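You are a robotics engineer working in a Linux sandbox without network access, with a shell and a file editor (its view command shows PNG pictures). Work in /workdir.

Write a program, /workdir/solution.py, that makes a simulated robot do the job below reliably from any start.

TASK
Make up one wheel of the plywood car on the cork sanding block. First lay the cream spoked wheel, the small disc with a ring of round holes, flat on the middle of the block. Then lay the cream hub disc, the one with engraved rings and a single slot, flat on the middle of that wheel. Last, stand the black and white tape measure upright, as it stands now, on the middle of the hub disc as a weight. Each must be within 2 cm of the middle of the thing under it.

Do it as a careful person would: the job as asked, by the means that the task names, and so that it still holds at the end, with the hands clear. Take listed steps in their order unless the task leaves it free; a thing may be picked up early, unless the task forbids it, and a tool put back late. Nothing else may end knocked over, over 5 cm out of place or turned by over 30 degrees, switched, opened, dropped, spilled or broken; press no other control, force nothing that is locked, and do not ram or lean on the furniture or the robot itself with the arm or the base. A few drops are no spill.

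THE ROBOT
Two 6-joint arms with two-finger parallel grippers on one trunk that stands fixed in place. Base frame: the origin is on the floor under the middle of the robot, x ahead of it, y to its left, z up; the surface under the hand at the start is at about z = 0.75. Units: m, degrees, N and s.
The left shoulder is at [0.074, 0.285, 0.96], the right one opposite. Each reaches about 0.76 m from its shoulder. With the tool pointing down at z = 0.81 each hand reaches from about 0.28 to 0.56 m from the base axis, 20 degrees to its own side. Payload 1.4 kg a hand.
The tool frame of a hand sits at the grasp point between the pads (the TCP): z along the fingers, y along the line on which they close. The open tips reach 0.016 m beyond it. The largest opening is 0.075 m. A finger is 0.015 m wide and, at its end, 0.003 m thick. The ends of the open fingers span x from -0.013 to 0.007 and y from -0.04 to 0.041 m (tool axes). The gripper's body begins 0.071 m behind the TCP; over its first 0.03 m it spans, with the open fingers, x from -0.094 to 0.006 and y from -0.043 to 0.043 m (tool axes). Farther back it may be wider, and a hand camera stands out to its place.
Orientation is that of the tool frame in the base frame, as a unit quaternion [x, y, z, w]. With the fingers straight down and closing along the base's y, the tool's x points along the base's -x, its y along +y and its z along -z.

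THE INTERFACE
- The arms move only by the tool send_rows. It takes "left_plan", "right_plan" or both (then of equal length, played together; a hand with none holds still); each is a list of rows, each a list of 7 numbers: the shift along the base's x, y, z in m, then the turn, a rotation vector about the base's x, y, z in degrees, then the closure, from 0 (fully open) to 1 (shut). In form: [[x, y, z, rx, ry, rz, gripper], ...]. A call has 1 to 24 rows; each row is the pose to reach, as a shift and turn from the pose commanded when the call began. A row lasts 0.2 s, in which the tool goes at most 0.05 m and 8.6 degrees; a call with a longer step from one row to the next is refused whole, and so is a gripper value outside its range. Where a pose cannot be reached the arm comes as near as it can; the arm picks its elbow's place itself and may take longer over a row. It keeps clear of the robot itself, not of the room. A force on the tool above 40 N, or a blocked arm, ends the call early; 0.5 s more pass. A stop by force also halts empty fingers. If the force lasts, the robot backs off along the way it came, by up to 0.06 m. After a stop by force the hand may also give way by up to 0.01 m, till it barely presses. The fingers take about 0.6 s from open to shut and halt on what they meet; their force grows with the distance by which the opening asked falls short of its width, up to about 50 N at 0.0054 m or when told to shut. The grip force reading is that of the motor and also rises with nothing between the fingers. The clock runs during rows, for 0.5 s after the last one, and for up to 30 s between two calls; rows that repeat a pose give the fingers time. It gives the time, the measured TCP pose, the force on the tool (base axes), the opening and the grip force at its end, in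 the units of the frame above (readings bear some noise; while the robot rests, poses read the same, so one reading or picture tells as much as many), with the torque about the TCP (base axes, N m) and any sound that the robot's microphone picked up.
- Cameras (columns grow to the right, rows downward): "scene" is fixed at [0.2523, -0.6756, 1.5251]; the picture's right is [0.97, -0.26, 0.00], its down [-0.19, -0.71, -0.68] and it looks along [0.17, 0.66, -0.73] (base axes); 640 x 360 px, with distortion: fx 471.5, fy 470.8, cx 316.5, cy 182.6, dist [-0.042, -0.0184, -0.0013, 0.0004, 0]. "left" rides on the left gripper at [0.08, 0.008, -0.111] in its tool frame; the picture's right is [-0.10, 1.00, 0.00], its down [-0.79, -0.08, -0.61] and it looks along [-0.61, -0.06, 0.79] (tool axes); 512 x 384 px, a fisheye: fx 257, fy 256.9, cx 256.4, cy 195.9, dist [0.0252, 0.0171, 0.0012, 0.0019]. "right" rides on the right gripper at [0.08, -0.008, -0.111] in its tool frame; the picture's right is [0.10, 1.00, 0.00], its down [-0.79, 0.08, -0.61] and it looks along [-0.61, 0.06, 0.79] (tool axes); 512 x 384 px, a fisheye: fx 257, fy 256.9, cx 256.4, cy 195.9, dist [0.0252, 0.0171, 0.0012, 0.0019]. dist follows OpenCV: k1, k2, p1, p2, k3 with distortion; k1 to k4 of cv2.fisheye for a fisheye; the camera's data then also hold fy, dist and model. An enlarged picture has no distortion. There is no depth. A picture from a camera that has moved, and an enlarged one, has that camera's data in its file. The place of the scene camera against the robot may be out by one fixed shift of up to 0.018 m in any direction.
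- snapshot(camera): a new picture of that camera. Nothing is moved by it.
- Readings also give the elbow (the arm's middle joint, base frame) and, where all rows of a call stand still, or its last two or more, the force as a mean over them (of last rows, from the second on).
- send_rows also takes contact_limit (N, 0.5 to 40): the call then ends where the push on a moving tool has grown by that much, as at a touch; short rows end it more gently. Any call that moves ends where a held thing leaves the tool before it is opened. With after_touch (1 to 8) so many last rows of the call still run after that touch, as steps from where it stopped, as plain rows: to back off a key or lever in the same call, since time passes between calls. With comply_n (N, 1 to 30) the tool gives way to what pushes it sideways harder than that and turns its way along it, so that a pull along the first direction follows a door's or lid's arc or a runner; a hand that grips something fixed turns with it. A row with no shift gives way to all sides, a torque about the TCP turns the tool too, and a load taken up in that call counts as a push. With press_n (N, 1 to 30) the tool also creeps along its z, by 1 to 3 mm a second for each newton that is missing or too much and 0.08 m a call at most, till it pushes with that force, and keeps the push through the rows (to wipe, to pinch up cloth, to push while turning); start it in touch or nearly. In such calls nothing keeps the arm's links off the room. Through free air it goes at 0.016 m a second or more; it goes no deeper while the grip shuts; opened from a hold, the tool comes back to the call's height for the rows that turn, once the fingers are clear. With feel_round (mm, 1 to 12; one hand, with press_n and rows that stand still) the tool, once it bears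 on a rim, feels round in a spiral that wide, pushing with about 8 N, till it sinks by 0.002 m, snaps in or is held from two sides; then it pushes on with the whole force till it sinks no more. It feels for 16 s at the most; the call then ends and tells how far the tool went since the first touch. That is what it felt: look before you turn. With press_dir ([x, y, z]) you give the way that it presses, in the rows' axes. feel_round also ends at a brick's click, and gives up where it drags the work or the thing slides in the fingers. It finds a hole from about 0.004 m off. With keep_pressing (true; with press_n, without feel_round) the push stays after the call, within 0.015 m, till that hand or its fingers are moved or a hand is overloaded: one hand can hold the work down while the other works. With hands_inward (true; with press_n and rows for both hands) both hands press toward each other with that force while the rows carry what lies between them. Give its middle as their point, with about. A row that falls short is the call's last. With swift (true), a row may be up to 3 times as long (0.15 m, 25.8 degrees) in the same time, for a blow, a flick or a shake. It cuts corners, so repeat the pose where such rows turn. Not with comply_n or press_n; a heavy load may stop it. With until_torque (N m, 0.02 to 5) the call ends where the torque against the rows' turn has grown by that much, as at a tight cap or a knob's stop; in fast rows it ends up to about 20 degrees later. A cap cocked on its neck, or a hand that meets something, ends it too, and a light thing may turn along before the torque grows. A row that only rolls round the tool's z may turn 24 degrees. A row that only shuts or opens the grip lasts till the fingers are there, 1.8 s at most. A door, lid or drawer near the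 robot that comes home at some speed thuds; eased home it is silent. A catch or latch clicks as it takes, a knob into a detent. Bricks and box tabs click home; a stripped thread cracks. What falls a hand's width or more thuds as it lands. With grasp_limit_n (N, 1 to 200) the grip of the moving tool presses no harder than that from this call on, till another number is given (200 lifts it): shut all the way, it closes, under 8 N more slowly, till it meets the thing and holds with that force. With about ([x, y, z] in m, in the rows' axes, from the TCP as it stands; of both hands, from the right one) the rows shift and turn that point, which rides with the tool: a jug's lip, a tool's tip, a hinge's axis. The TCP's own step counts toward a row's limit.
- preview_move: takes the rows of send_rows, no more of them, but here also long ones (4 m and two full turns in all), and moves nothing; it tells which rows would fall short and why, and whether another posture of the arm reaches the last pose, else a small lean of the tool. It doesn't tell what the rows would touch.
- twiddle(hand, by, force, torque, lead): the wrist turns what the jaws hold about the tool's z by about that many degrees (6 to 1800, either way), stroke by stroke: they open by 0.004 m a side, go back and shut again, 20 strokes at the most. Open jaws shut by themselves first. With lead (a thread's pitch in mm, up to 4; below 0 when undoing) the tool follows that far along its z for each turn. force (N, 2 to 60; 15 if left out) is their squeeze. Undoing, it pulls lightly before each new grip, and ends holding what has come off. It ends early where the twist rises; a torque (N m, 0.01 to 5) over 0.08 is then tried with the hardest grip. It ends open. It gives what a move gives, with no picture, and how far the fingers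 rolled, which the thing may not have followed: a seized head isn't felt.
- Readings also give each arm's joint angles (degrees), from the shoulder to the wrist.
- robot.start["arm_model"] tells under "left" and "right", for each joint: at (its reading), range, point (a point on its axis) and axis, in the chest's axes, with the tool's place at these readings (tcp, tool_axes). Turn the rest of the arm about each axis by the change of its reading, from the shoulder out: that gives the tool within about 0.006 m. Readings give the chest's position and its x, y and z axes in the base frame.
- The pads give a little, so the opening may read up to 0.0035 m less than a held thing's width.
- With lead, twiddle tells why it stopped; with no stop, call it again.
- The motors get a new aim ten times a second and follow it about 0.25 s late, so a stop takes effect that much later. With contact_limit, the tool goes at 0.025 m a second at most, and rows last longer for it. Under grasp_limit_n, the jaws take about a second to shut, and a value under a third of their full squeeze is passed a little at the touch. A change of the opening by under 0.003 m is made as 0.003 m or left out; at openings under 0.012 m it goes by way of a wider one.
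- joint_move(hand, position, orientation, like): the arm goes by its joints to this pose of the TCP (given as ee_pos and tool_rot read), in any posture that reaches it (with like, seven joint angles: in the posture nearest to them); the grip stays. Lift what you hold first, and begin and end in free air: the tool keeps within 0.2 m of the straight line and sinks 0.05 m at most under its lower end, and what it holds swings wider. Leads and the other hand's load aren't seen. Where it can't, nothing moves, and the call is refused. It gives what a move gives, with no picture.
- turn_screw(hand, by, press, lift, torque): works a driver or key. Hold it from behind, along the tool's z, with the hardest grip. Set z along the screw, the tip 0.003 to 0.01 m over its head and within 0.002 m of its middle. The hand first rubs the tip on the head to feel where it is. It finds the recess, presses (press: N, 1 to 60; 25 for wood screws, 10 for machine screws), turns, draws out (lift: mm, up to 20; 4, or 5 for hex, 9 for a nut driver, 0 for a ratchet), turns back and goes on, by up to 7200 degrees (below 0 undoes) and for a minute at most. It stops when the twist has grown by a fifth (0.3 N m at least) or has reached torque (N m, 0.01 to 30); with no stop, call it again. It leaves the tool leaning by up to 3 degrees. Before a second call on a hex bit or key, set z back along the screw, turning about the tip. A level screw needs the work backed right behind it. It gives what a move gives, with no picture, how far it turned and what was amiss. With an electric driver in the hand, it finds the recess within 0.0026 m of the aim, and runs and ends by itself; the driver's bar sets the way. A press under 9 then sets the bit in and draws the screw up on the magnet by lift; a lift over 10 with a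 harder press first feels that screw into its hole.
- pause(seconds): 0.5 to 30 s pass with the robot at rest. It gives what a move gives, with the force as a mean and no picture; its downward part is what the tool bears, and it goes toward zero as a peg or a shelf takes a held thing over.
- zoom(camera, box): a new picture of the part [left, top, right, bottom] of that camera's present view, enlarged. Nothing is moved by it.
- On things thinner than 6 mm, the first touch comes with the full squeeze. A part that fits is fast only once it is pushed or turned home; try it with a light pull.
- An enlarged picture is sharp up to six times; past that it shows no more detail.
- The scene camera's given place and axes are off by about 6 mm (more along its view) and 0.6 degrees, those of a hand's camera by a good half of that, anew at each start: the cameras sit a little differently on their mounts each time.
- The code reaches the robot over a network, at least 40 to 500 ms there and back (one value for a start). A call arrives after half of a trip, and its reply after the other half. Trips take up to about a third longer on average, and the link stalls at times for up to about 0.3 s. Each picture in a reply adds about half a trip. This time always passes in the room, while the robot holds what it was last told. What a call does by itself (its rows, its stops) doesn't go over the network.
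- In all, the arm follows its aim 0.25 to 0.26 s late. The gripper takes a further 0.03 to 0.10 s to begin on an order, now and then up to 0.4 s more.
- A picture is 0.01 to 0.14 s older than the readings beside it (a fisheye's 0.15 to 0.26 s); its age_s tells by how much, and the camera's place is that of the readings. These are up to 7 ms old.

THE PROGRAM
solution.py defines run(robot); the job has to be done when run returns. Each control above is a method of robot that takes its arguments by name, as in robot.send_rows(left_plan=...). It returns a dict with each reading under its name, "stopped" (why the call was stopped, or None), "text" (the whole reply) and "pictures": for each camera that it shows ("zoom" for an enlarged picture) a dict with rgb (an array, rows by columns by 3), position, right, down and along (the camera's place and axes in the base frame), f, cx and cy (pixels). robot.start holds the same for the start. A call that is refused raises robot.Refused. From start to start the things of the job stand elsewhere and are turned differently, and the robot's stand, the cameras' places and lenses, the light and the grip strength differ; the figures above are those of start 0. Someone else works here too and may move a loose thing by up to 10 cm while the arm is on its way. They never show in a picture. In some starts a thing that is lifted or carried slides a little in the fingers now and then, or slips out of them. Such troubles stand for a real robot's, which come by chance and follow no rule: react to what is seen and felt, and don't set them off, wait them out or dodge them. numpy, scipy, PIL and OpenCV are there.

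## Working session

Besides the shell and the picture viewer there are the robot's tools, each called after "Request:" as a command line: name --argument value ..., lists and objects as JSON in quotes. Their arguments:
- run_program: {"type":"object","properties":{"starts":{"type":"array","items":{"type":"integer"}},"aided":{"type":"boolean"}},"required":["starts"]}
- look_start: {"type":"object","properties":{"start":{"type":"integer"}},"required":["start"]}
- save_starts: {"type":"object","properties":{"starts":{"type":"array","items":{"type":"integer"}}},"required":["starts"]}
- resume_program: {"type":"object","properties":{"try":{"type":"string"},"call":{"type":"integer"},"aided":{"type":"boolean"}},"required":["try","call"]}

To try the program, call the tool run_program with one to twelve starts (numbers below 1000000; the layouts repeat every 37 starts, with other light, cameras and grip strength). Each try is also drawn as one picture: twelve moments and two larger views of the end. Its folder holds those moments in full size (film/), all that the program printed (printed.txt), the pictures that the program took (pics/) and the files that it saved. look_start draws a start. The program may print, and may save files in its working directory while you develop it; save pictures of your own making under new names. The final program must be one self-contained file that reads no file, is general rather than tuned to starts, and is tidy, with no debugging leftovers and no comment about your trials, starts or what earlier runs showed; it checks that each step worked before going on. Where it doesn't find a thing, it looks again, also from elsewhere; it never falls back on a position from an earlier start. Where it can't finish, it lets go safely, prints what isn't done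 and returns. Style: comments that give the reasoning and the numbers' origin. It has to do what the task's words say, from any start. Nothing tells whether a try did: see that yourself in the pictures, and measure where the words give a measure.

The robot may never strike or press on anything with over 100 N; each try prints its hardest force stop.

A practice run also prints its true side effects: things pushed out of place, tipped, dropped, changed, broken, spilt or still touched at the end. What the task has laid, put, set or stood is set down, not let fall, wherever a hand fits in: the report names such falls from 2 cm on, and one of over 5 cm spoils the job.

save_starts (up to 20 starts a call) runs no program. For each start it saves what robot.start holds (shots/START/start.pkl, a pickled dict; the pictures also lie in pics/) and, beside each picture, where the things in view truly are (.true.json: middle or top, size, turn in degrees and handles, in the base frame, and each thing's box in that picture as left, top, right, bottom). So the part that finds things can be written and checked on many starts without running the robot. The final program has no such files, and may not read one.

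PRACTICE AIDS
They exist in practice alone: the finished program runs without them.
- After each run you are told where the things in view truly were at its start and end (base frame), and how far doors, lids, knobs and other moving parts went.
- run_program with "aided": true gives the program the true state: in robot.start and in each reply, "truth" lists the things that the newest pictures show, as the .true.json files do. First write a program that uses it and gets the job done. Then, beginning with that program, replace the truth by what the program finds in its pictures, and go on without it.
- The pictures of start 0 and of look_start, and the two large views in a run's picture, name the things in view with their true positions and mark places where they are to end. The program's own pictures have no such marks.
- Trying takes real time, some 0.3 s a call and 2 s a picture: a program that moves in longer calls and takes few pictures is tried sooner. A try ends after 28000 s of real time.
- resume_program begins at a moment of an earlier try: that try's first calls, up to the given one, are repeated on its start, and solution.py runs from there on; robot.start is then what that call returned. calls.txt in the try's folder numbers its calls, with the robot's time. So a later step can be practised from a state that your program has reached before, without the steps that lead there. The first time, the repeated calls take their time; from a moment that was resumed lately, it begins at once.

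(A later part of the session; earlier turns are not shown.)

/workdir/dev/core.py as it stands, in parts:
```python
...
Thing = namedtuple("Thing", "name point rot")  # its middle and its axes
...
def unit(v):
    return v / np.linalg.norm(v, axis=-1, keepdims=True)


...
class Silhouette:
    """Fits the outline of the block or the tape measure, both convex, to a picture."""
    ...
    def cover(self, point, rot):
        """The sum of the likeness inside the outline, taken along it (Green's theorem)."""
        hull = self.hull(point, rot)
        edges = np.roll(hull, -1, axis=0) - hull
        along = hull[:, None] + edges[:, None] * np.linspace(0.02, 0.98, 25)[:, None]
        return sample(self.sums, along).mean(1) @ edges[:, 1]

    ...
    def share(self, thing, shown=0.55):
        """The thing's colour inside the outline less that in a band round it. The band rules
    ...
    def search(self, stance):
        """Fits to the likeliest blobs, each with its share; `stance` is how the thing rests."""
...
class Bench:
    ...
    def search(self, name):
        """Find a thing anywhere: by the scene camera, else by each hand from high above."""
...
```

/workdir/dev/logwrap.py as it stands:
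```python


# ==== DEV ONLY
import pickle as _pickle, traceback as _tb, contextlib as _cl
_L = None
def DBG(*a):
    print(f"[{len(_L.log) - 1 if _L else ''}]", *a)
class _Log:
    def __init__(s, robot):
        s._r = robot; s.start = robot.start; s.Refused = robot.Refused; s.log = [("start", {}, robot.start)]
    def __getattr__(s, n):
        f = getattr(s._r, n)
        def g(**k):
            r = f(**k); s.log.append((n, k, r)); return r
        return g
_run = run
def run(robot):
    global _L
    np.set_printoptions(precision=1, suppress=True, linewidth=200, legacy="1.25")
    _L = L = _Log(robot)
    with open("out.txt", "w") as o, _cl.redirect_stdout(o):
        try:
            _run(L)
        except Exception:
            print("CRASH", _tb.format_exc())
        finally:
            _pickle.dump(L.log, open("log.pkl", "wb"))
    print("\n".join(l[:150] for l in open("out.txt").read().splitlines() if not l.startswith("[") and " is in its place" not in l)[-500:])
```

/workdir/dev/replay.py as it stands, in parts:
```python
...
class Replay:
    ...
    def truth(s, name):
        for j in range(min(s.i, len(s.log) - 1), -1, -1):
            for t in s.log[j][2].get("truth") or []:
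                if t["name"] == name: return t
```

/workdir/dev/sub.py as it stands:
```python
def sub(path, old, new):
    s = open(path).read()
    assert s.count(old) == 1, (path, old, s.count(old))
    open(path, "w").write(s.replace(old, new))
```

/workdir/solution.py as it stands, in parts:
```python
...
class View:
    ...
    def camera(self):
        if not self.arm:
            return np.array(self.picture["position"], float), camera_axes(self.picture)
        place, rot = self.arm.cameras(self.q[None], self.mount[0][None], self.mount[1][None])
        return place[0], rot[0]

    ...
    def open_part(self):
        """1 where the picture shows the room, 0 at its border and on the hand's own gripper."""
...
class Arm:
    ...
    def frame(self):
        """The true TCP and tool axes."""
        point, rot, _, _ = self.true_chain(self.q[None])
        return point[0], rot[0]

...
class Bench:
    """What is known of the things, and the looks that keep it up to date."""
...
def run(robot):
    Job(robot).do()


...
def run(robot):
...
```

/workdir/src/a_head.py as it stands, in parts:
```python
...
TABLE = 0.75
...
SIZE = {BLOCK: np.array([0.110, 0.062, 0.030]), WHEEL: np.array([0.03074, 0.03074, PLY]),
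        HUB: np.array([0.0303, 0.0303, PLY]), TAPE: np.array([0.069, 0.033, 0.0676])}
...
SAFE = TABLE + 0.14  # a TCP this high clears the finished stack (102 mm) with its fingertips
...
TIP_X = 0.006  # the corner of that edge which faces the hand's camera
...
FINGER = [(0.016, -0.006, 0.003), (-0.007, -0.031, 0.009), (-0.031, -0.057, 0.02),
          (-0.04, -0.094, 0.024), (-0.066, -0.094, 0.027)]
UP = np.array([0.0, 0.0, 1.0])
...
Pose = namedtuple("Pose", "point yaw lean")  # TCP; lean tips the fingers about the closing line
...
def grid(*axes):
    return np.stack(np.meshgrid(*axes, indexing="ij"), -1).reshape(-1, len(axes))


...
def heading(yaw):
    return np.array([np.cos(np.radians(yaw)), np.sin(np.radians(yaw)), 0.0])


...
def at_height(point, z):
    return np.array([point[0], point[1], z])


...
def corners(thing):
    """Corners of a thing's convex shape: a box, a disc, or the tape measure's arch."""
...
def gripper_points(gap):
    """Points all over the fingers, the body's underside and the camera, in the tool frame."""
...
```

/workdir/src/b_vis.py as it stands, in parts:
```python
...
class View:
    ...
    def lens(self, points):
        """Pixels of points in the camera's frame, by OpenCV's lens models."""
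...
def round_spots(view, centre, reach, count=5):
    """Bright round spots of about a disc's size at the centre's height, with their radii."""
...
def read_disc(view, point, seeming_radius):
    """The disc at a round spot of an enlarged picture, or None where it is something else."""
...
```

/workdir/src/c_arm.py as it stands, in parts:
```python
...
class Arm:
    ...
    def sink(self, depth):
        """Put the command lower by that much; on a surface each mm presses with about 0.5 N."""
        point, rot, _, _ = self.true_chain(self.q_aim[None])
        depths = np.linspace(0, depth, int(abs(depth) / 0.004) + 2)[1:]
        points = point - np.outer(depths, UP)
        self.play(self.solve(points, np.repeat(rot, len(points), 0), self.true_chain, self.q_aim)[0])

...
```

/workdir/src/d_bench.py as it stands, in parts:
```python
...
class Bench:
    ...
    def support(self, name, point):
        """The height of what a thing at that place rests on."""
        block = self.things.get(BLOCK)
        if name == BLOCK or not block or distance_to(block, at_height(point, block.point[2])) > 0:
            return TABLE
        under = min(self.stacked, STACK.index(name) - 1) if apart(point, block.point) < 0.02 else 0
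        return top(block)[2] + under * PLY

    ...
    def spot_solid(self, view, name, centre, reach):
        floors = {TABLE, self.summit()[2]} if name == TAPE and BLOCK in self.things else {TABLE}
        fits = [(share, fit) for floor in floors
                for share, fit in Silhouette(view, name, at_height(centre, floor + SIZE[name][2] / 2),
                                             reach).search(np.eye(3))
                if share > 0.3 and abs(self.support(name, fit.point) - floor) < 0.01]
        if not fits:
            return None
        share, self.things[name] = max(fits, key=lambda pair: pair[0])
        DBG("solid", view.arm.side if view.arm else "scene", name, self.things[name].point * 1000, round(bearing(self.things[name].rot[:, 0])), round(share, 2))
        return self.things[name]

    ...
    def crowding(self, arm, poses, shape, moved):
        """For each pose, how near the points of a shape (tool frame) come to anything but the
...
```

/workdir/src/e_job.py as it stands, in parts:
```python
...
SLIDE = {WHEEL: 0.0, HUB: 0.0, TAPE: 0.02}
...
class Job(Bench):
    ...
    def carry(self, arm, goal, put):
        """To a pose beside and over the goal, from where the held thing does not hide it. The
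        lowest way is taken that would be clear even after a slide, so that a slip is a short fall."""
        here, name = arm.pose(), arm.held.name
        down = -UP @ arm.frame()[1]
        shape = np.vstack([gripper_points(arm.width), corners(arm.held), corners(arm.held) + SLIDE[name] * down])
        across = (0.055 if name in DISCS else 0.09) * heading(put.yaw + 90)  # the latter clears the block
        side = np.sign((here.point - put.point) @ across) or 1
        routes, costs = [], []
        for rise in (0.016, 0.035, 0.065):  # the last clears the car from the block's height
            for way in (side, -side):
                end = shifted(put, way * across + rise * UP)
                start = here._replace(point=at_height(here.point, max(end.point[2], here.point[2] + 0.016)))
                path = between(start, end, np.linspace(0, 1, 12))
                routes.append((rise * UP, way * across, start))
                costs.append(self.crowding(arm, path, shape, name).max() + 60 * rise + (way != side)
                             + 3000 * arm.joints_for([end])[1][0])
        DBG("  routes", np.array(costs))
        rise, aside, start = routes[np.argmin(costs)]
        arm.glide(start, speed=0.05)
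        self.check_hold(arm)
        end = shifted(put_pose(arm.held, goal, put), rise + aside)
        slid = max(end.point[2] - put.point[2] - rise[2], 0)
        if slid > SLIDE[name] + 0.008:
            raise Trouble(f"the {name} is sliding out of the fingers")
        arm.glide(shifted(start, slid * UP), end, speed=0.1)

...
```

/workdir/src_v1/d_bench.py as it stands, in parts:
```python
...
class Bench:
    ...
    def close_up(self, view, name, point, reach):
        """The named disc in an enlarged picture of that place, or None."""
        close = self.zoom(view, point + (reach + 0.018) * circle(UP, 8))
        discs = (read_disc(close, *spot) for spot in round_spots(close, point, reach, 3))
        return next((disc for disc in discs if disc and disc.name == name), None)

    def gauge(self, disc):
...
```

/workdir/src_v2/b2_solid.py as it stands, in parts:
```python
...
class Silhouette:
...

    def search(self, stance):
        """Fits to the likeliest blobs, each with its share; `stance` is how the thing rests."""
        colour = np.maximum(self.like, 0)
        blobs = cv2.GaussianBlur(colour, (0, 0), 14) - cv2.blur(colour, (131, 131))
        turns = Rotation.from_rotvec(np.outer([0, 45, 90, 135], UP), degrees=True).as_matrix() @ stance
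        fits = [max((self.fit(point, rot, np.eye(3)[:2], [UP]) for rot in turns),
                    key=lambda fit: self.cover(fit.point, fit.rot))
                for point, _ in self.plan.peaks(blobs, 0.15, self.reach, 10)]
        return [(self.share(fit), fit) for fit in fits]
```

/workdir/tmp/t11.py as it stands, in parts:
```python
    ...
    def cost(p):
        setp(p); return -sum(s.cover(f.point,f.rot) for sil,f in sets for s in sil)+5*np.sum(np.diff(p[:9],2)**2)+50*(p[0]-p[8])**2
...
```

```bash
cd /workdir && cat dev/replay.py; cat dev/build.sh; cat src/b_vis.py; nproc
```

```text
"""Replay a logged run through a given build, with hooks."""
import pickle
class End(BaseException): pass
class Replay:
    class Refused(Exception): pass
    def __init__(s, d):
        s.log = pickle.load(open(d + "/log.pkl", "rb")); s.start = s.log[0][2]; s.i = 0
    def __getattr__(s, n):
        def g(**k):
            s.i += 1
            if s.i >= len(s.log) or s.log[s.i][0] != n: raise End(f"diverged at {s.i}/{len(s.log)}")
            return s.log[s.i][2]
        return g
    def truth(s, name):
        for j in range(min(s.i, len(s.log) - 1), -1, -1):
            for t in s.log[j][2].get("truth") or []:
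                if t["name"] == name: return t
#!/bin/bash
# dev build by default; "final" strips the DBG lines and leaves the log wrapper out
cd /workdir
P="src/a_head.py src/b_vis.py src/b2_solid.py src/c_arm.py src/d_bench.py src/e_job.py"
cat $P dev/logwrap.py > dev/core.py
if [ "$1" = final ]; then cat $P | grep -v '^ *DBG(' > solution.py; else cp dev/core.py solution.py; fi
python -c "import solution" && wc -l solution.py


# ---------------------------------------------------------------------------- pictures


def camera_axes(picture):
    axes = np.array([picture["right"], picture["down"], picture["along"]], float).T
    return Rotation.from_matrix(axes).as_matrix()


class View:
    """A picture with its camera. A hand's view follows that arm's calibration as it improves."""

    def __init__(self, picture, arm=None):
        self.picture, self.arm = picture, arm
        self.rgb = np.asarray(picture["rgb"], np.float32)[..., :3]
        self.focal = np.array([picture["f"], picture.get("fy", picture["f"])], float)
        self.centre = np.array([picture["cx"], picture["cy"]], float)
        if arm:
            self.q, self.width, self.mount = arm.q.copy(), arm.width, arm.mounted(picture)

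    def camera(self):
        if not self.arm:
            return np.array(self.picture["position"], float), camera_axes(self.picture)
        place, rot = self.arm.cameras(self.q[None], self.mount[0][None], self.mount[1][None])
        return place[0], rot[0]

    def lens(self, points):
        """Pixels of points in the camera's frame, by OpenCV's lens models."""
        x, y, z = np.moveaxis(points, -1, 0)
        model, k = self.picture.get("model"), self.picture.get("dist")
        if model == "fisheye":
            r = np.hypot(x, y) + 1e-12
            angle = np.minimum(np.arctan2(r, z), 1.5)
            scale = angle * np.polyval([k[3], k[2], k[1], k[0], 1], angle ** 2) / r
            x, y = x * scale, y * scale
        else:
            x, y = x / np.maximum(z, 1e-6), y / np.maximum(z, 1e-6)
            if k is not None:
                r2 = np.minimum(x * x + y * y, 1.5)  # the polynomial folds back beyond the picture
                scale = np.polyval([k[4], k[1], k[0], 1], r2)
                x, y = (x * scale + 2 * k[2] * x * y + k[3] * (r2 + 2 * x * x),
                        y * scale + 2 * k[3] * x * y + k[2] * (r2 + 2 * y * y))
        return np.stack([x, y], -1) * self.focal + self.centre

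    def pixels(self, points):
        place, rot = self.camera()
        return self.lens((points - place) @ rot)

    def box(self, points):
        """A square of the picture round these points; under a sixth of it shows no more."""
        pixels, size = self.pixels(points), np.array(self.rgb.shape[1::-1])
        low, high = pixels.min(0), pixels.max(0)
        half = np.ceil(np.clip((high - low).max() / 2, size.max() / 12, size.min() / 2))
        middle = np.clip((low + high) / 2, half, size - half).round()
        return [int(edge) for edge in np.r_[middle - half, middle + half]]

    def open_part(self):
        """1 where the picture shows the room, 0 at its border and on the hand's own gripper."""
        mask = np.zeros(self.rgb.shape[:2], np.float32)
        mask[2:-2, 2:-2] = 1
        if self.picture.get("model") == "fisheye":
            rows, columns = np.indices(mask.shape)
            mask[np.hypot(columns - self.centre[0], rows - self.centre[1]) > 1.08 * self.focal[0]] = 0
        if self.arm:
            place, rot = self.mount
            for part in gripper_parts(self.width, margin=0.003):
                pixels = self.lens((part - place - self.arm.errors[12:]) @ rot)
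                cv2.fillConvexPoly(mask, cv2.convexHull(pixels.astype(np.int32)), 0)
        return mask


def sample(image, pixels):
    return ndimage.map_coordinates(image, [pixels[..., 1], pixels[..., 0]], order=1, mode="nearest")


def blueness(rgb):
    """About 0.3 to 0.9 on the mat, 0 on what is cream, white or black, -0.3 on cork."""
    return (rgb[..., 2] - rgb[..., 0]) / (rgb[..., 2] + rgb[..., 0] + 20)


def creaminess(rgb):
    """Brightness less colour, so that a disc in shadow still stands out from the lit mat."""
    return np.maximum(rgb.min(-1) - 0.4 * np.abs(rgb[..., 2] - rgb[..., 0]), 0)


class Plan:
    """A picture redrawn on a square in the room, a millimetre to the pixel. The square is
    level, with its columns along x, or else faces the camera."""

    STEP = 0.001

    def __init__(self, view, centre, half, level=True):
        self.eye, rot = view.camera()
        self.normal = UP if level else unit(self.eye - centre)
        self.axes = np.eye(3)[:2] if level else circle(self.normal, 4)[:2]
        self.corner = centre - half * self.axes.sum(0)
        steps = np.arange(0, 2 * half, self.STEP)
        points = self.corner + steps[:, None] * self.axes[0] + steps[:, None, None] * self.axes[1]
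        pixels = view.lens((points - self.eye) @ rot).astype(np.float32)
        shrink = self.STEP * view.focal[0] / np.linalg.norm(centre - self.eye)
        rgb = cv2.GaussianBlur(view.rgb, (0, 0), max(0.3, 0.4 * shrink))
        self.rgb = cv2.remap(rgb, pixels, None, cv2.INTER_LINEAR, borderMode=cv2.BORDER_REPLICATE)
        self.known = cv2.remap(view.open_part(), pixels, None, cv2.INTER_NEAREST)

    def pixels(self, points):
        """Where the camera's rays through these points meet the square."""
        rays = points - self.eye
        hits = self.eye + rays * ((self.corner - self.eye) @ self.normal / (rays @ self.normal))[:, None]
        return (hits - self.corner) @ self.axes.T / self.STEP

    def peaks(self, score, least, reach, count):
        """The best local maxima of a score within reach of the middle, with their pixels."""
        rows, columns = np.nonzero((score > least) & (score == cv2.dilate(score, np.ones((21, 21)))))
        near = np.hypot(rows - len(score) / 2, columns - len(score) / 2) < reach / self.STEP
        best = sorted(zip(rows[near], columns[near]), key=lambda at: -score[at])[:count]
        return [(self.corner + np.array(at[::-1]) @ self.axes * self.STEP, at) for at in best]


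# -- the discs


class Disc(namedtuple("Disc", "name view middle facing")):
    """A disc in a picture: the middle and the normal of its top face in the camera's frame."""

    def thing(self):
        place, rot = self.view.camera()
        normal = rot @ self.facing
        axes = np.vstack([circle(normal, 4)[:2], normal]).T
        return Thing(self.name, place + rot @ self.middle - PLY / 2 * normal, axes)


def round_spots(view, centre, reach, count=5):
    """Bright round spots of about a disc's size at the centre's height, with their radii."""
    plan = Plan(view, centre, reach + 0.02)
    cream = cv2.GaussianBlur(creaminess(plan.rgb), (0, 0), 1.0)
    slopes = np.array(np.gradient(cream))
    slopes *= plan.known / (np.hypot(*slopes) + 3)  # only a slope's direction counts, above noise
    offsets = np.mgrid[-20:21, -20:21].astype(np.float32)
    distance = np.hypot(*offsets) + 1e-6
    radii = np.arange(13, 18.1, 0.7)  # in mm; an uncalibrated view's scale is up to 15 % out
    votes = []
    for radius in radii:
        ring = np.exp(-((distance - radius) / 0.9) ** 2)
        kernels = -offsets / distance * ring / ring.sum()
        votes.append(sum(cv2.filter2D(slope, -1, kernel) for slope, kernel in zip(slopes, kernels)))
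    votes = np.array(votes)
    return [(point, radii[votes[:, at[0], at[1]].argmax()] * plan.STEP)
            for point, at in plan.peaks(votes.max(0), 0.35, reach, count)]


def fit_rim(view, cream, middle, normal, radius):
    """Middle and normal (camera frame) of a disc's top face from its outline, and the share
    of the rim that bears them out."""
    first, tilts = normal, circle(normal, 4)[:2]
    for reach in (0.14, 0.1, 0.06, 0.05):  # of the radius; the wheel's holes end at 0.83
        scale = view.focal[0] / np.linalg.norm(middle)  # pixels a metre at the disc
        spokes = circle(normal, 180)
        radii = radius + np.linspace(-1, 1, 61) * max(reach * radius, 3 / scale)
        profiles = sample(cream, view.lens(middle + radii[:, None] * spokes[:, None]))
        fall = np.maximum(-np.gradient(profiles, axis=1), 0)
        # The rim is the first strong fall from the inside; beyond it may lie another disc.
        strong = fall > 0.4 * fall.max(1, keepdims=True)
        runs = np.cumsum(strong & ~np.c_[np.zeros(len(strong), bool), strong[:, :-1]], axis=1)
        fall = fall * (strong & (runs == 1))
        found = fall.sum(1) > 0.12 * np.median(profiles.max(1))
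        if found.sum() < len(spokes) / 3:
            return middle, normal, 0.0
        rays = middle + ((fall @ radii)[found] / fall.sum(1)[found])[:, None] * spokes[found]

        def misfit(x):
            n = unit(first + x[3:] @ tilts)
            hits = rays * ((x[:3] @ n) / (rays @ n))[:, None]
            return np.r_[(np.linalg.norm(hits - x[:3], axis=1) - radius) * scale, x[3:] * 3]

        fit = least_squares(misfit, np.r_[middle, tilts @ normal], loss="cauchy",
                            f_scale=max(0.3, 0.1 * reach * radius * scale),
                            x_scale=[1, 1, 1, 10, 10])
        middle, normal = fit.x[:3], unit(first + fit.x[3:] @ tilts)
    return middle, normal, np.sum(np.abs(fit.fun[:-2]) < max(0.5, 1.2e-4 * scale)) / len(spokes)


def read_disc(view, point, seeming_radius):
    """The disc at a round spot of an enlarged picture, or None where it is something else."""
    place, rot = view.camera()
    cream = cv2.GaussianBlur(creaminess(view.rgb), (0, 0), 0.8)
    radius = SIZE[WHEEL][0] / 2
    guess = (point - place) @ rot * radius / seeming_radius
    middle, facing, support = fit_rim(view, cream, guess, UP @ rot, radius)
    # The tape measure's white label is round too, but upright and half as large again.
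    if support < 0.55 or middle[2] < 0.8 * guess[2] or tilt(rot @ facing) > 25:
        return None
    spokes = circle(facing, 72)
    face, ring, core = (sample(cream, view.lens(middle + share * radius * spokes))
                        for share in (0.9, 0.65, 0.05))
    # The wheel's six holes lie at 0.65 of its radius, where the hub is whole; both are open
    # in the middle. The face by the rim gives the brightness to compare with, unless a
    # finger hides it there.
    ring = np.minimum(ring / (face + 5), 1)
    holes = 2 * np.abs(np.fft.rfft(ring)[6]) / len(ring)
    if np.median(face) < 40 or core.mean() > 0.8 * np.median(face):
        return None
    if holes > 0.25:
        name = WHEEL
    elif holes < 0.12 and ring.mean() > 0.6:
        name = HUB
    else:
        return None
    return Disc(name, view, middle * SIZE[name][0] / SIZE[WHEEL][0], facing)


# -- the fingertips


def tip_rays(view):
    """The camera's place, its rays to the near corners of the two pads and those corners
    (tool frame), or None unless both stand against the mat."""
    red, _, blue = np.moveaxis(cv2.GaussianBlur(view.rgb, (0, 0), 0.8), -1, 0)
    place, rot = view.mount
    pads = PAD_CORNER + np.outer([-0.5, 0.5], [0, view.width, 0])
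    rays = []
    for corner in pads:
        # Up and inward in the picture, the pad's corner is the finger's farthest point.
        guess, onward = view.lens((corner + [[0, 0, 0], [0.001, -0.001 * np.sign(corner[1]), 0]] - place) @ rot)
        way = unit(onward - guess)
        reach = 0.012 * view.focal[0] / np.linalg.norm(corner - place)  # 4 times the mount's error
        offsets = np.arange(-reach, reach, 0.25)
        pixels = guess + offsets[:, None, None] * way + offsets[:, None] * [-way[1], way[0]]
        blues = sample(blue - red, pixels)
        labels, _ = ndimage.label(blues < (np.percentile(blues, 3) + np.median(blues)) / 2)
        sizes = np.bincount(labels.ravel())
        sizes[0] = 0
        along, across = np.nonzero(labels == sizes.argmax())
        if np.median(blues) < 60 or not 0.01 < len(along) / labels.size < 0.45:
            return None
        # Cream or cork behind the finger would pass for part of it; the finger is dark.
        if np.mean(sample(red, pixels[along, across]) > 0.6 * np.median(sample(blue, pixels))) > 0.02:
            return None
        end = along >= along.max() - 2
        pixel = pixels[along[end], across[end]].mean(0)
        if np.linalg.norm(pixel - guess) > 0.8 * reach:
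            return None
        rays.append(unit(rot @ np.r_[(pixel - view.centre) / view.focal, 1]))
    return place, np.array(rays), pads


2
```

```bash
cd /workdir && cat > tmp/dumpviews.py <<'E'
import sys, pickle, importlib.util, os, numpy as np
sys.path.insert(0,'/workdir/dev')
from replay import Replay, End
d=os.path.abspath(sys.argv[1])
spec=importlib.util.spec_from_file_location('s',d+'/solution.py'); s=importlib.util.module_from_spec(spec); spec.loader.exec_module(s)
out=[]
R=Replay(d)
o=s.Bench.spot_solid
def spot(self,view,name,centre,reach):
    r=o(self,view,name,centre,reach)
    if name==s.TAPE and r and view.arm:
        place,rot=view.camera()
        out.append(dict(i=R.i,picture=view.picture,place=place,rot=rot,open=view.open_part(),point=r.point,trot=r.rot,truth=R.truth(name),aim=np.linalg.norm((r.point-view.arm.frame()[0])[:2])))
    return r
s.Bench.spot_solid=spot
wd='/tmp/rp_'+os.path.basename(d); os.makedirs(wd,exist_ok=True); os.chdir(wd)
try: s.run(R)
except End as e: print(e)
pickle.dump(out,open('/workdir/tmp/views_'+os.path.basename(d)+'.pkl','wb')); print(d,len(out))
E
time (ls -d runs/019_start154 runs/018_* runs/016_start10[0-4] | OMP_NUM_THREADS=1 xargs -P2 -n1 python tmp/dumpviews.py 2>&1 | grep -v Trouble)
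```

```text
/workdir/runs/016_start101 8
/workdir/runs/016_start100 10

/workdir/runs/016_start102 8

/workdir/runs/016_start103 9

/workdir/runs/016_start104 4

/workdir/runs/018_start150 14

/workdir/runs/018_start151 6
/workdir/runs/018_start152 16

/workdir/runs/018_start153 3

/workdir/runs/018_start154 12

/workdir/runs/018_start156 10

/workdir/runs/018_start157 5
/workdir/runs/018_start159 7
FAULT ('drop', 'tape measure', [0.03, 0.0, 0.0])
/workdir/runs/019_start154 22
real	2m3.144s
user	3m44.097s
sys	0m4.346s
```

```bash
cd /workdir && cat > tmp/stance.py <<'E'
import sys,pickle,glob,numpy as np,time
sys.path.insert(0,'dev')
import core as s
from scipy.spatial.transform import Rotation
np.set_printoptions(precision=1, suppress=True, linewidth=200)
class V(s.View):
    def __init__(z,v):
        super().__init__(v['picture']); z.v=v
    def camera(z): return z.v['place'],z.v['rot']
    def open_part(z): return z.v['open']
for f in sorted(glob.glob('tmp/views_*.pkl')):
    for v in pickle.load(open(f,'rb')):
        view=V(v); t=s.Thing(s.TAPE,v['point'],v['trot'])
        t0=time.time()
        o=s.Silhouette(view,s.TAPE,t.point,0.02,level=False)
        cov=[]
        for roll in (0,-90,90,180):
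            rot=t.rot@Rotation.from_euler('y',roll,degrees=True).as_matrix()
            fit=o.fit(t.point,rot,np.eye(3)[:2],[s.UP])
            cov.append(o.cover(fit.point,fit.rot))
        ray=s.unit(t.point-v['place'])
        print(f[10:-4],v['i'],'true tilt',v['truth'] and v['truth']['tilt'],'z',round(t.point[2]*1000),'facing',round(abs(ray@t.rot[:,1]),2),'dist',round(np.linalg.norm(t.point-v['place'])*1000),'share',round(o.share(t),2),'cover',round(cov[0]),np.array(cov[1:])-cov[0],round(time.time()-t0,2))
E
python tmp/stance.py | awk '{print}' > tmp/stance.txt; grep 019_ tmp/stance.txt; grep -v 019_ tmp/stance.txt | python -c "
import sys,re
L=[(max(map(float,re.search(r'\[(.*)\]',l).group(1).split())),l.strip()) for l in sys.stdin]
L.sort(reverse=True)
for m,l in L[:25]: print(l)
print(len(L))"
```

```text
019_start154 17 true tilt 1 z 784 facing 0.5 dist 242 share 0.55 cover 2271 [-293.9 -164.6 -445.1] 0.03
019_start154 30 true tilt 1 z 784 facing 0.76 dist 308 share 0.55 cover 2441 [-202.6 -308.3 -416.9] 0.03
019_start154 39 true tilt 1 z 784 facing 0.48 dist 249 share 0.61 cover 2535 [-309.8 -191.6 -399.4] 0.03
019_start154 43 true tilt 1 z 784 facing 0.79 dist 356 share 0.42 cover 2024 [-296.1 -258.2 -431.4] 0.03
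019_start154 84 true tilt 1 z 784 facing 0.76 dist 358 share 0.47 cover 2008 [-195.  -305.5 -299. ] 0.03
019_start154 91 true tilt 1 z 784 facing 0.74 dist 300 share 0.49 cover 2238 [-208.  -270.5 -384.2] 0.03
019_start154 96 true tilt 1 z 784 facing 0.87 dist 216 share 0.48 cover 2237 [-439.4 -355.  -725.3] 0.03
019_start154 113 true tilt 1 z 784 facing 0.79 dist 284 share 0.48 cover 2228 [-270.7 -349.6 -481.2] 0.03
019_start154 126 true tilt 1 z 784 facing 0.77 dist 360 share 0.46 cover 2121 [-293.1 -220.8 -313.5] 0.03
019_start154 144 true tilt 1 z 784 facing 0.19 dist 227 share 0.74 cover 2382 [-230.8  -31.7 -304.3] 0.03
019_start154 148 true tilt 1 z 784 facing 0.07 dist 177 share 0.86 cover 2671 [-182.3    7.4 -207.1] 0.03
019_start154 180 true tilt 103 z 784 facing 0.61 dist 264 share 0.63 cover 2657 [-140.6   75.2  -72.9] 0.04
019_start154 184 true tilt 103 z 784 facing 0.15 dist 256 share 0.81 cover 2750 [ -25.3 -134.7 -152.4] 0.03
019_start154 187 true tilt 103 z 784 facing 0.47 dist 246 share 0.58 cover 2495 [ -38.7 -250.3 -357.2] 0.04
019_start154 191 true tilt 103 z 784 facing 0.02 dist 182 share 0.92 cover 2894 [ 38.2   7.7 -36.8] 0.03
019_start154 229 true tilt 103 z 784 facing 0.5 dist 280 share 0.54 cover 2373 [-139.1   50.2  -74.1] 0.03
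019_start154 233 true tilt 103 z 784 facing 0.46 dist 277 share 0.57 cover 2398 [-149.5   33.9  -69. ] 0.03
019_start154 306 true tilt 103 z 784 facing 0.46 dist 237 share 0.44 cover 1865 [ -87.5 -176.2 -269.4] 0.03
019_start154 343 true tilt 103 z 784 facing 0.47 dist 292 share 0.54 cover 2422 [  96.6 -154.    -6.2] 0.03
019_start154 351 true tilt 103 z 784 facing 0.41 dist 238 share 0.64 cover 2345 [-219.9  -90.7 -411. ] 0.03
019_start154 356 true tilt 103 z 784 facing 0.01 dist 192 share 0.94 cover 2737 [  27.6  -62.9 -131.4] 0.03
019_start154 380 true tilt 103 z 820 facing 0.45 dist 204 share 0.69 cover 2667 [ -37.  -222.3 -345.3] 0.03
018_start151 31 true tilt 1 z 784 facing 0.19 dist 387 share 0.48 cover 1507 [44.6 18.  57.9] 0.03
016_start100 127 true tilt 1 z 784 facing 0.15 dist 181 share 0.82 cover 3066 [39.  49.7 46.8] 0.03
016_start100 157 true tilt 1 z 784 facing 0.05 dist 191 share 0.83 cover 2532 [-176.5   15.6 -201.2] 0.03
018_start153 130 true tilt 1 z 784 facing 0.07 dist 229 share 0.8 cover 2261 [-200.6   15.  -244.4] 0.03
018_start152 44 true tilt 1 z 784 facing 0.56 dist 293 share -1.0 cover 1108 [  12.4 -130.2  -69.4] 0.03
018_start152 110 true tilt 1 z 784 facing 0.01 dist 232 share 0.83 cover 2406 [-126.7   11.2 -163.5] 0.03
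018_start153 134 true tilt 1 z 784 facing 0.0 dist 182 share 0.79 cover 2411 [-239.3   10.5 -287.7] 0.03
016_start103 137 true tilt 1 z 784 facing 0.06 dist 185 share 0.9 cover 2782 [-64.2  10.4 -83.2] 0.03
018_start156 162 true tilt 1 z 784 facing 0.38 dist 251 share 0.53 cover 1620 [  7.  -61.9 -42.7] 0.03
016_start101 153 true tilt 1 z 784 facing 0.07 dist 195 share 0.91 cover 2744 [   6.3  -94.8 -115.9] 0.03
018_start154 143 true tilt 1 z 784 facing 0.07 dist 177 share 0.85 cover 2648 [   6.  -186.9 -215.3] 0.03
016_start102 142 true tilt 1 z 784 facing 0.08 dist 233 share 0.83 cover 2393 [-161.6    5.6 -193.7] 0.03
016_start104 155 true tilt 1 z 784 facing 0.05 dist 184 share 0.84 cover 2473 [   5.4 -228.3 -274.2] 0.03
018_start156 55 true tilt 1 z 784 facing 0.38 dist 250 share 0.53 cover 1629 [  5.2 -73.7 -49.5] 0.03
018_start151 149 true tilt 1 z 784 facing 0.17 dist 235 share 0.75 cover 2528 [   5.  -138.2 -154.7] 0.03
018_start152 155 true tilt 1 z 784 facing 0.05 dist 236 share 0.84 cover 2343 [-134.5    4.6 -177.6] 0.03
018_start152 167 true tilt 1 z 784 facing 0.07 dist 196 share 0.82 cover 2556 [   3.  -140.  -167.5] 0.03
016_start102 146 true tilt 1 z 784 facing 0.03 dist 183 share 0.86 cover 2581 [   2.5 -159.7 -193.9] 0.03
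016_start100 145 true tilt 1 z 784 facing 0.13 dist 254 share 0.81 cover 2503 [-126.2    2.1 -144. ] 0.03
018_start156 175 true tilt 1 z 784 facing 0.04 dist 191 share 0.88 cover 2614 [   0.9 -183.8 -222.3] 0.03
018_start157 141 true tilt 1 z 784 facing 0.03 dist 182 share 0.86 cover 2673 [-178.     0.5 -199.9] 0.03
018_start150 140 true tilt 1 z 784 facing 0.06 dist 193 share 0.87 cover 2595 [-163.8    0.2 -200.7] 0.03
016_start103 84 true tilt 1 z 784 facing 0.57 dist 282 share 0.44 cover 1128 [-170.5   -0.6 -112.5] 0.03
016_start104 151 true tilt 1 z 784 facing 0.11 dist 230 share 0.81 cover 2394 [  -1.  -173.9 -229.3] 0.03
018_start150 13 true tilt 1 z 784 facing 0.04 dist 210 share 0.87 cover 2299 [-121.7   -1.5 -155.4] 0.03
112
```

```bash
cd /workdir && bash dev/build.sh final && python - <<'E'
import ast,re,collections
src=open('solution.py').read()
t=ast.parse(src)
names=collections.Counter(re.findall(r'[A-Za-z_]\w*',src))
for n in ast.walk(t):
    if isinstance(n,(ast.FunctionDef,ast.ClassDef)) and names[n.name]<2: print('unused def',n.name)
    if isinstance(n,ast.FunctionDef):
        st={x.id for x in ast.walk(n) if isinstance(x,ast.Name) and isinstance(x.ctx,ast.Store)}|{a.arg for a in n.args.args}
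        ld={x.id for x in ast.walk(n) if isinstance(x,ast.Name) and isinstance(x.ctx,ast.Load)}
        u=st-ld-{'_','self'}
        if u: print(n.name,'unused',u)
for n in t.body:
    if isinstance(n,ast.Assign):
        for x in ast.walk(n):
            if isinstance(x,ast.Name) and isinstance(x.ctx,ast.Store) and names[x.id]<2: print('unused const',x.id)
for a in set(re.findall(r'self\.(\w+)',src)):
    if len(re.findall(r'\.'+a+r'\b',src))<2 and f'def {a}' not in src: print('attr once',a)
print(collections.Counter(len(l)//10*10 for l in src.splitlines()))
for i,l in enumerate(src.splitlines(),1):
    if len(l)>110: print(i,len(l),l)
E
grep -n -i -E "DBG|trial|start [0-9]|run[s ]" solution.py
```

```text
1356 solution.py
unused def run
attr once STIFFNESS
Counter({0: 214, 90: 150, 30: 150, 20: 147, 40: 130, 70: 121, 80: 118, 50: 107, 60: 102, 10: 67, 100: 41, 110: 9})
140 111         cuts = [grid([TIP_X + margin, x - margin], side * (gap / 2 + np.array([-margin, thick + margin])), [z])
378 112         guess, onward = view.lens((corner + [[0, 0, 0], [0.001, -0.001 * np.sign(corner[1]), 0]] - place) @ rot)
784 114         return next(filter(None, (read_disc(close, *spot) for spot in round_spots(close, point, reach, 3))), None)
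882 114             best = np.maximum(best, np.where(free < 0, -1, free * np.linalg.norm(local, axis=-1) / view.focal[0]))
918 114         poses = [Pose(at_height(point, SAFE) - (0.015 + (SAFE - TABLE) * np.tan(np.radians(lean))) * heading(yaw),
1077 111         cost = self.crowding(arm, [Pose(spot, 0, 0) for spot in spots], patch, name) + 20 * np.abs(spots[:, 1])
1182 113         shape = np.vstack([gripper_points(arm.width), corners(arm.held), corners(arm.held) + SLIDE[name] * down])
1352 111             print(f"The {name} is {'' if level < self.stacked else 'NOT '}in its place on the {STACK[level]}.")
318:        runs = np.cumsum(strong & ~np.c_[np.zeros(len(strong), bool), strong[:, :-1]], axis=1)
319:        fall = fall * (strong & (runs == 1))
```

```bash
cd /workdir && cp -r src src_v3 && PYTHONPATH=dev python - <<'E'
from sub import sub
sub('src/a_head.py','''        cuts = [grid([TIP_X + margin, x - margin], side * (gap / 2 + np.array([-margin, thick + margin])), [z])
                for z, x, thick in FINGER]
''','''        cuts = [grid([TIP_X + margin, x - margin], [gap / 2 - margin, gap / 2 + thick + margin], [z])
                * [1, side, 1] for z, x, thick in FINGER]
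''')
sub('src/b_vis.py','''        guess, onward = view.lens((corner + [[0, 0, 0], [0.001, -0.001 * np.sign(corner[1]), 0]] - place) @ rot)
''','''        ahead = corner + [0.001, -0.001 * np.sign(corner[1]), 0]
        guess, onward = view.lens((np.array([corner, ahead]) - place) @ rot)
''')
sub('src/b2_solid.py','''    def search(self, stance):
        """Fits to the likeliest blobs, each with its share; `stance` is how the thing rests."""
''','''    def search(self):
        """Upright fits to the likeliest blobs, each with its share."""
''')
sub('src/b2_solid.py','degrees=True).as_matrix() @ stance','degrees=True).as_matrix()')
sub('src/d_bench.py','''        fits = [(share, fit) for floor in floors
                for share, fit in Silhouette(view, name, at_height(centre, floor + SIZE[name][2] / 2),
                                             reach).search(np.eye(3))
                if share > 0.3 and abs(self.support(name, fit.point) - floor) < 0.01]
''','''        fits = []
        for floor in floors:
            outline = Silhouette(view, name, at_height(centre, floor + SIZE[name][2] / 2), reach)
            fits += [(share, fit) for share, fit in outline.search()
                     if share > 0.3 and abs(self.support(name, fit.point) - floor) < 0.01]
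''')
sub('src/d_bench.py','''        return next(filter(None, (read_disc(close, *spot) for spot in round_spots(close, point, reach, 3))), None)
''','''        discs = (read_disc(close, *spot) for spot in round_spots(close, point, reach, 3))
        return next(filter(None, discs), None)
''')
sub('src/d_bench.py','''            best = np.maximum(best, np.where(free < 0, -1, free * np.linalg.norm(local, axis=-1) / view.focal[0]))
''','''            pixel_size = np.linalg.norm(local, axis=-1) / view.focal[0]
            best = np.maximum(best, np.where(free < 0, -1, free * pixel_size))
''')
sub('src/d_bench.py','''        poses = [Pose(at_height(point, SAFE) - (0.015 + (SAFE - TABLE) * np.tan(np.radians(lean))) * heading(yaw),
                      yaw, lean) for lean in range(least_lean, 41, 5)]
''','''        leans = np.arange(least_lean, 41, 5)
        backs = 0.015 + (SAFE - TABLE) * np.tan(np.radians(leans))
        poses = [Pose(at_height(point, SAFE) - back * heading(yaw), yaw, lean)
                 for back, lean in zip(backs, leans)]
''')
sub('src/e_job.py','''        cost = self.crowding(arm, [Pose(spot, 0, 0) for spot in spots], patch, name) + 20 * np.abs(spots[:, 1])
        return spots[cost.argmin()]
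''','''        cost = self.crowding(arm, [Pose(spot, 0, 0) for spot in spots], patch, name)
        return spots[np.argmin(cost + 20 * np.abs(spots[:, 1]))]
''')
sub('src/e_job.py','''        down = -UP @ arm.frame()[1]
        shape = np.vstack([gripper_points(arm.width), corners(arm.held), corners(arm.held) + SLIDE[name] * down])
''','''        load, down = corners(arm.held), -UP @ arm.frame()[1]
        shape = np.vstack([gripper_points(arm.width), load, load + SLIDE[name] * down])
''')
sub('src/e_job.py','''            print(f"The {name} is {'' if level < self.stacked else 'NOT '}in its place on the {STACK[level]}.")
''','''            state = "in its place" if level < self.stacked else "NOT in its place"
            print(f"The {name} is {state} on the {STACK[level]}.")
''')
sub('src/c_arm.py','int(abs(depth) / 0.004)','int(depth / 0.004)')
E
grep -n "sink(" src/*.py; bash dev/build.sh
```

```text
src/c_arm.py:244:    def sink(self, depth):
src/e_job.py:141:            arm.sink(0.007)  # through the joints' friction, to rest on the tips with a few N
src/e_job.py:248:            arm.sink(0.003)  # till the hub bears its weight
1407 solution.py
```

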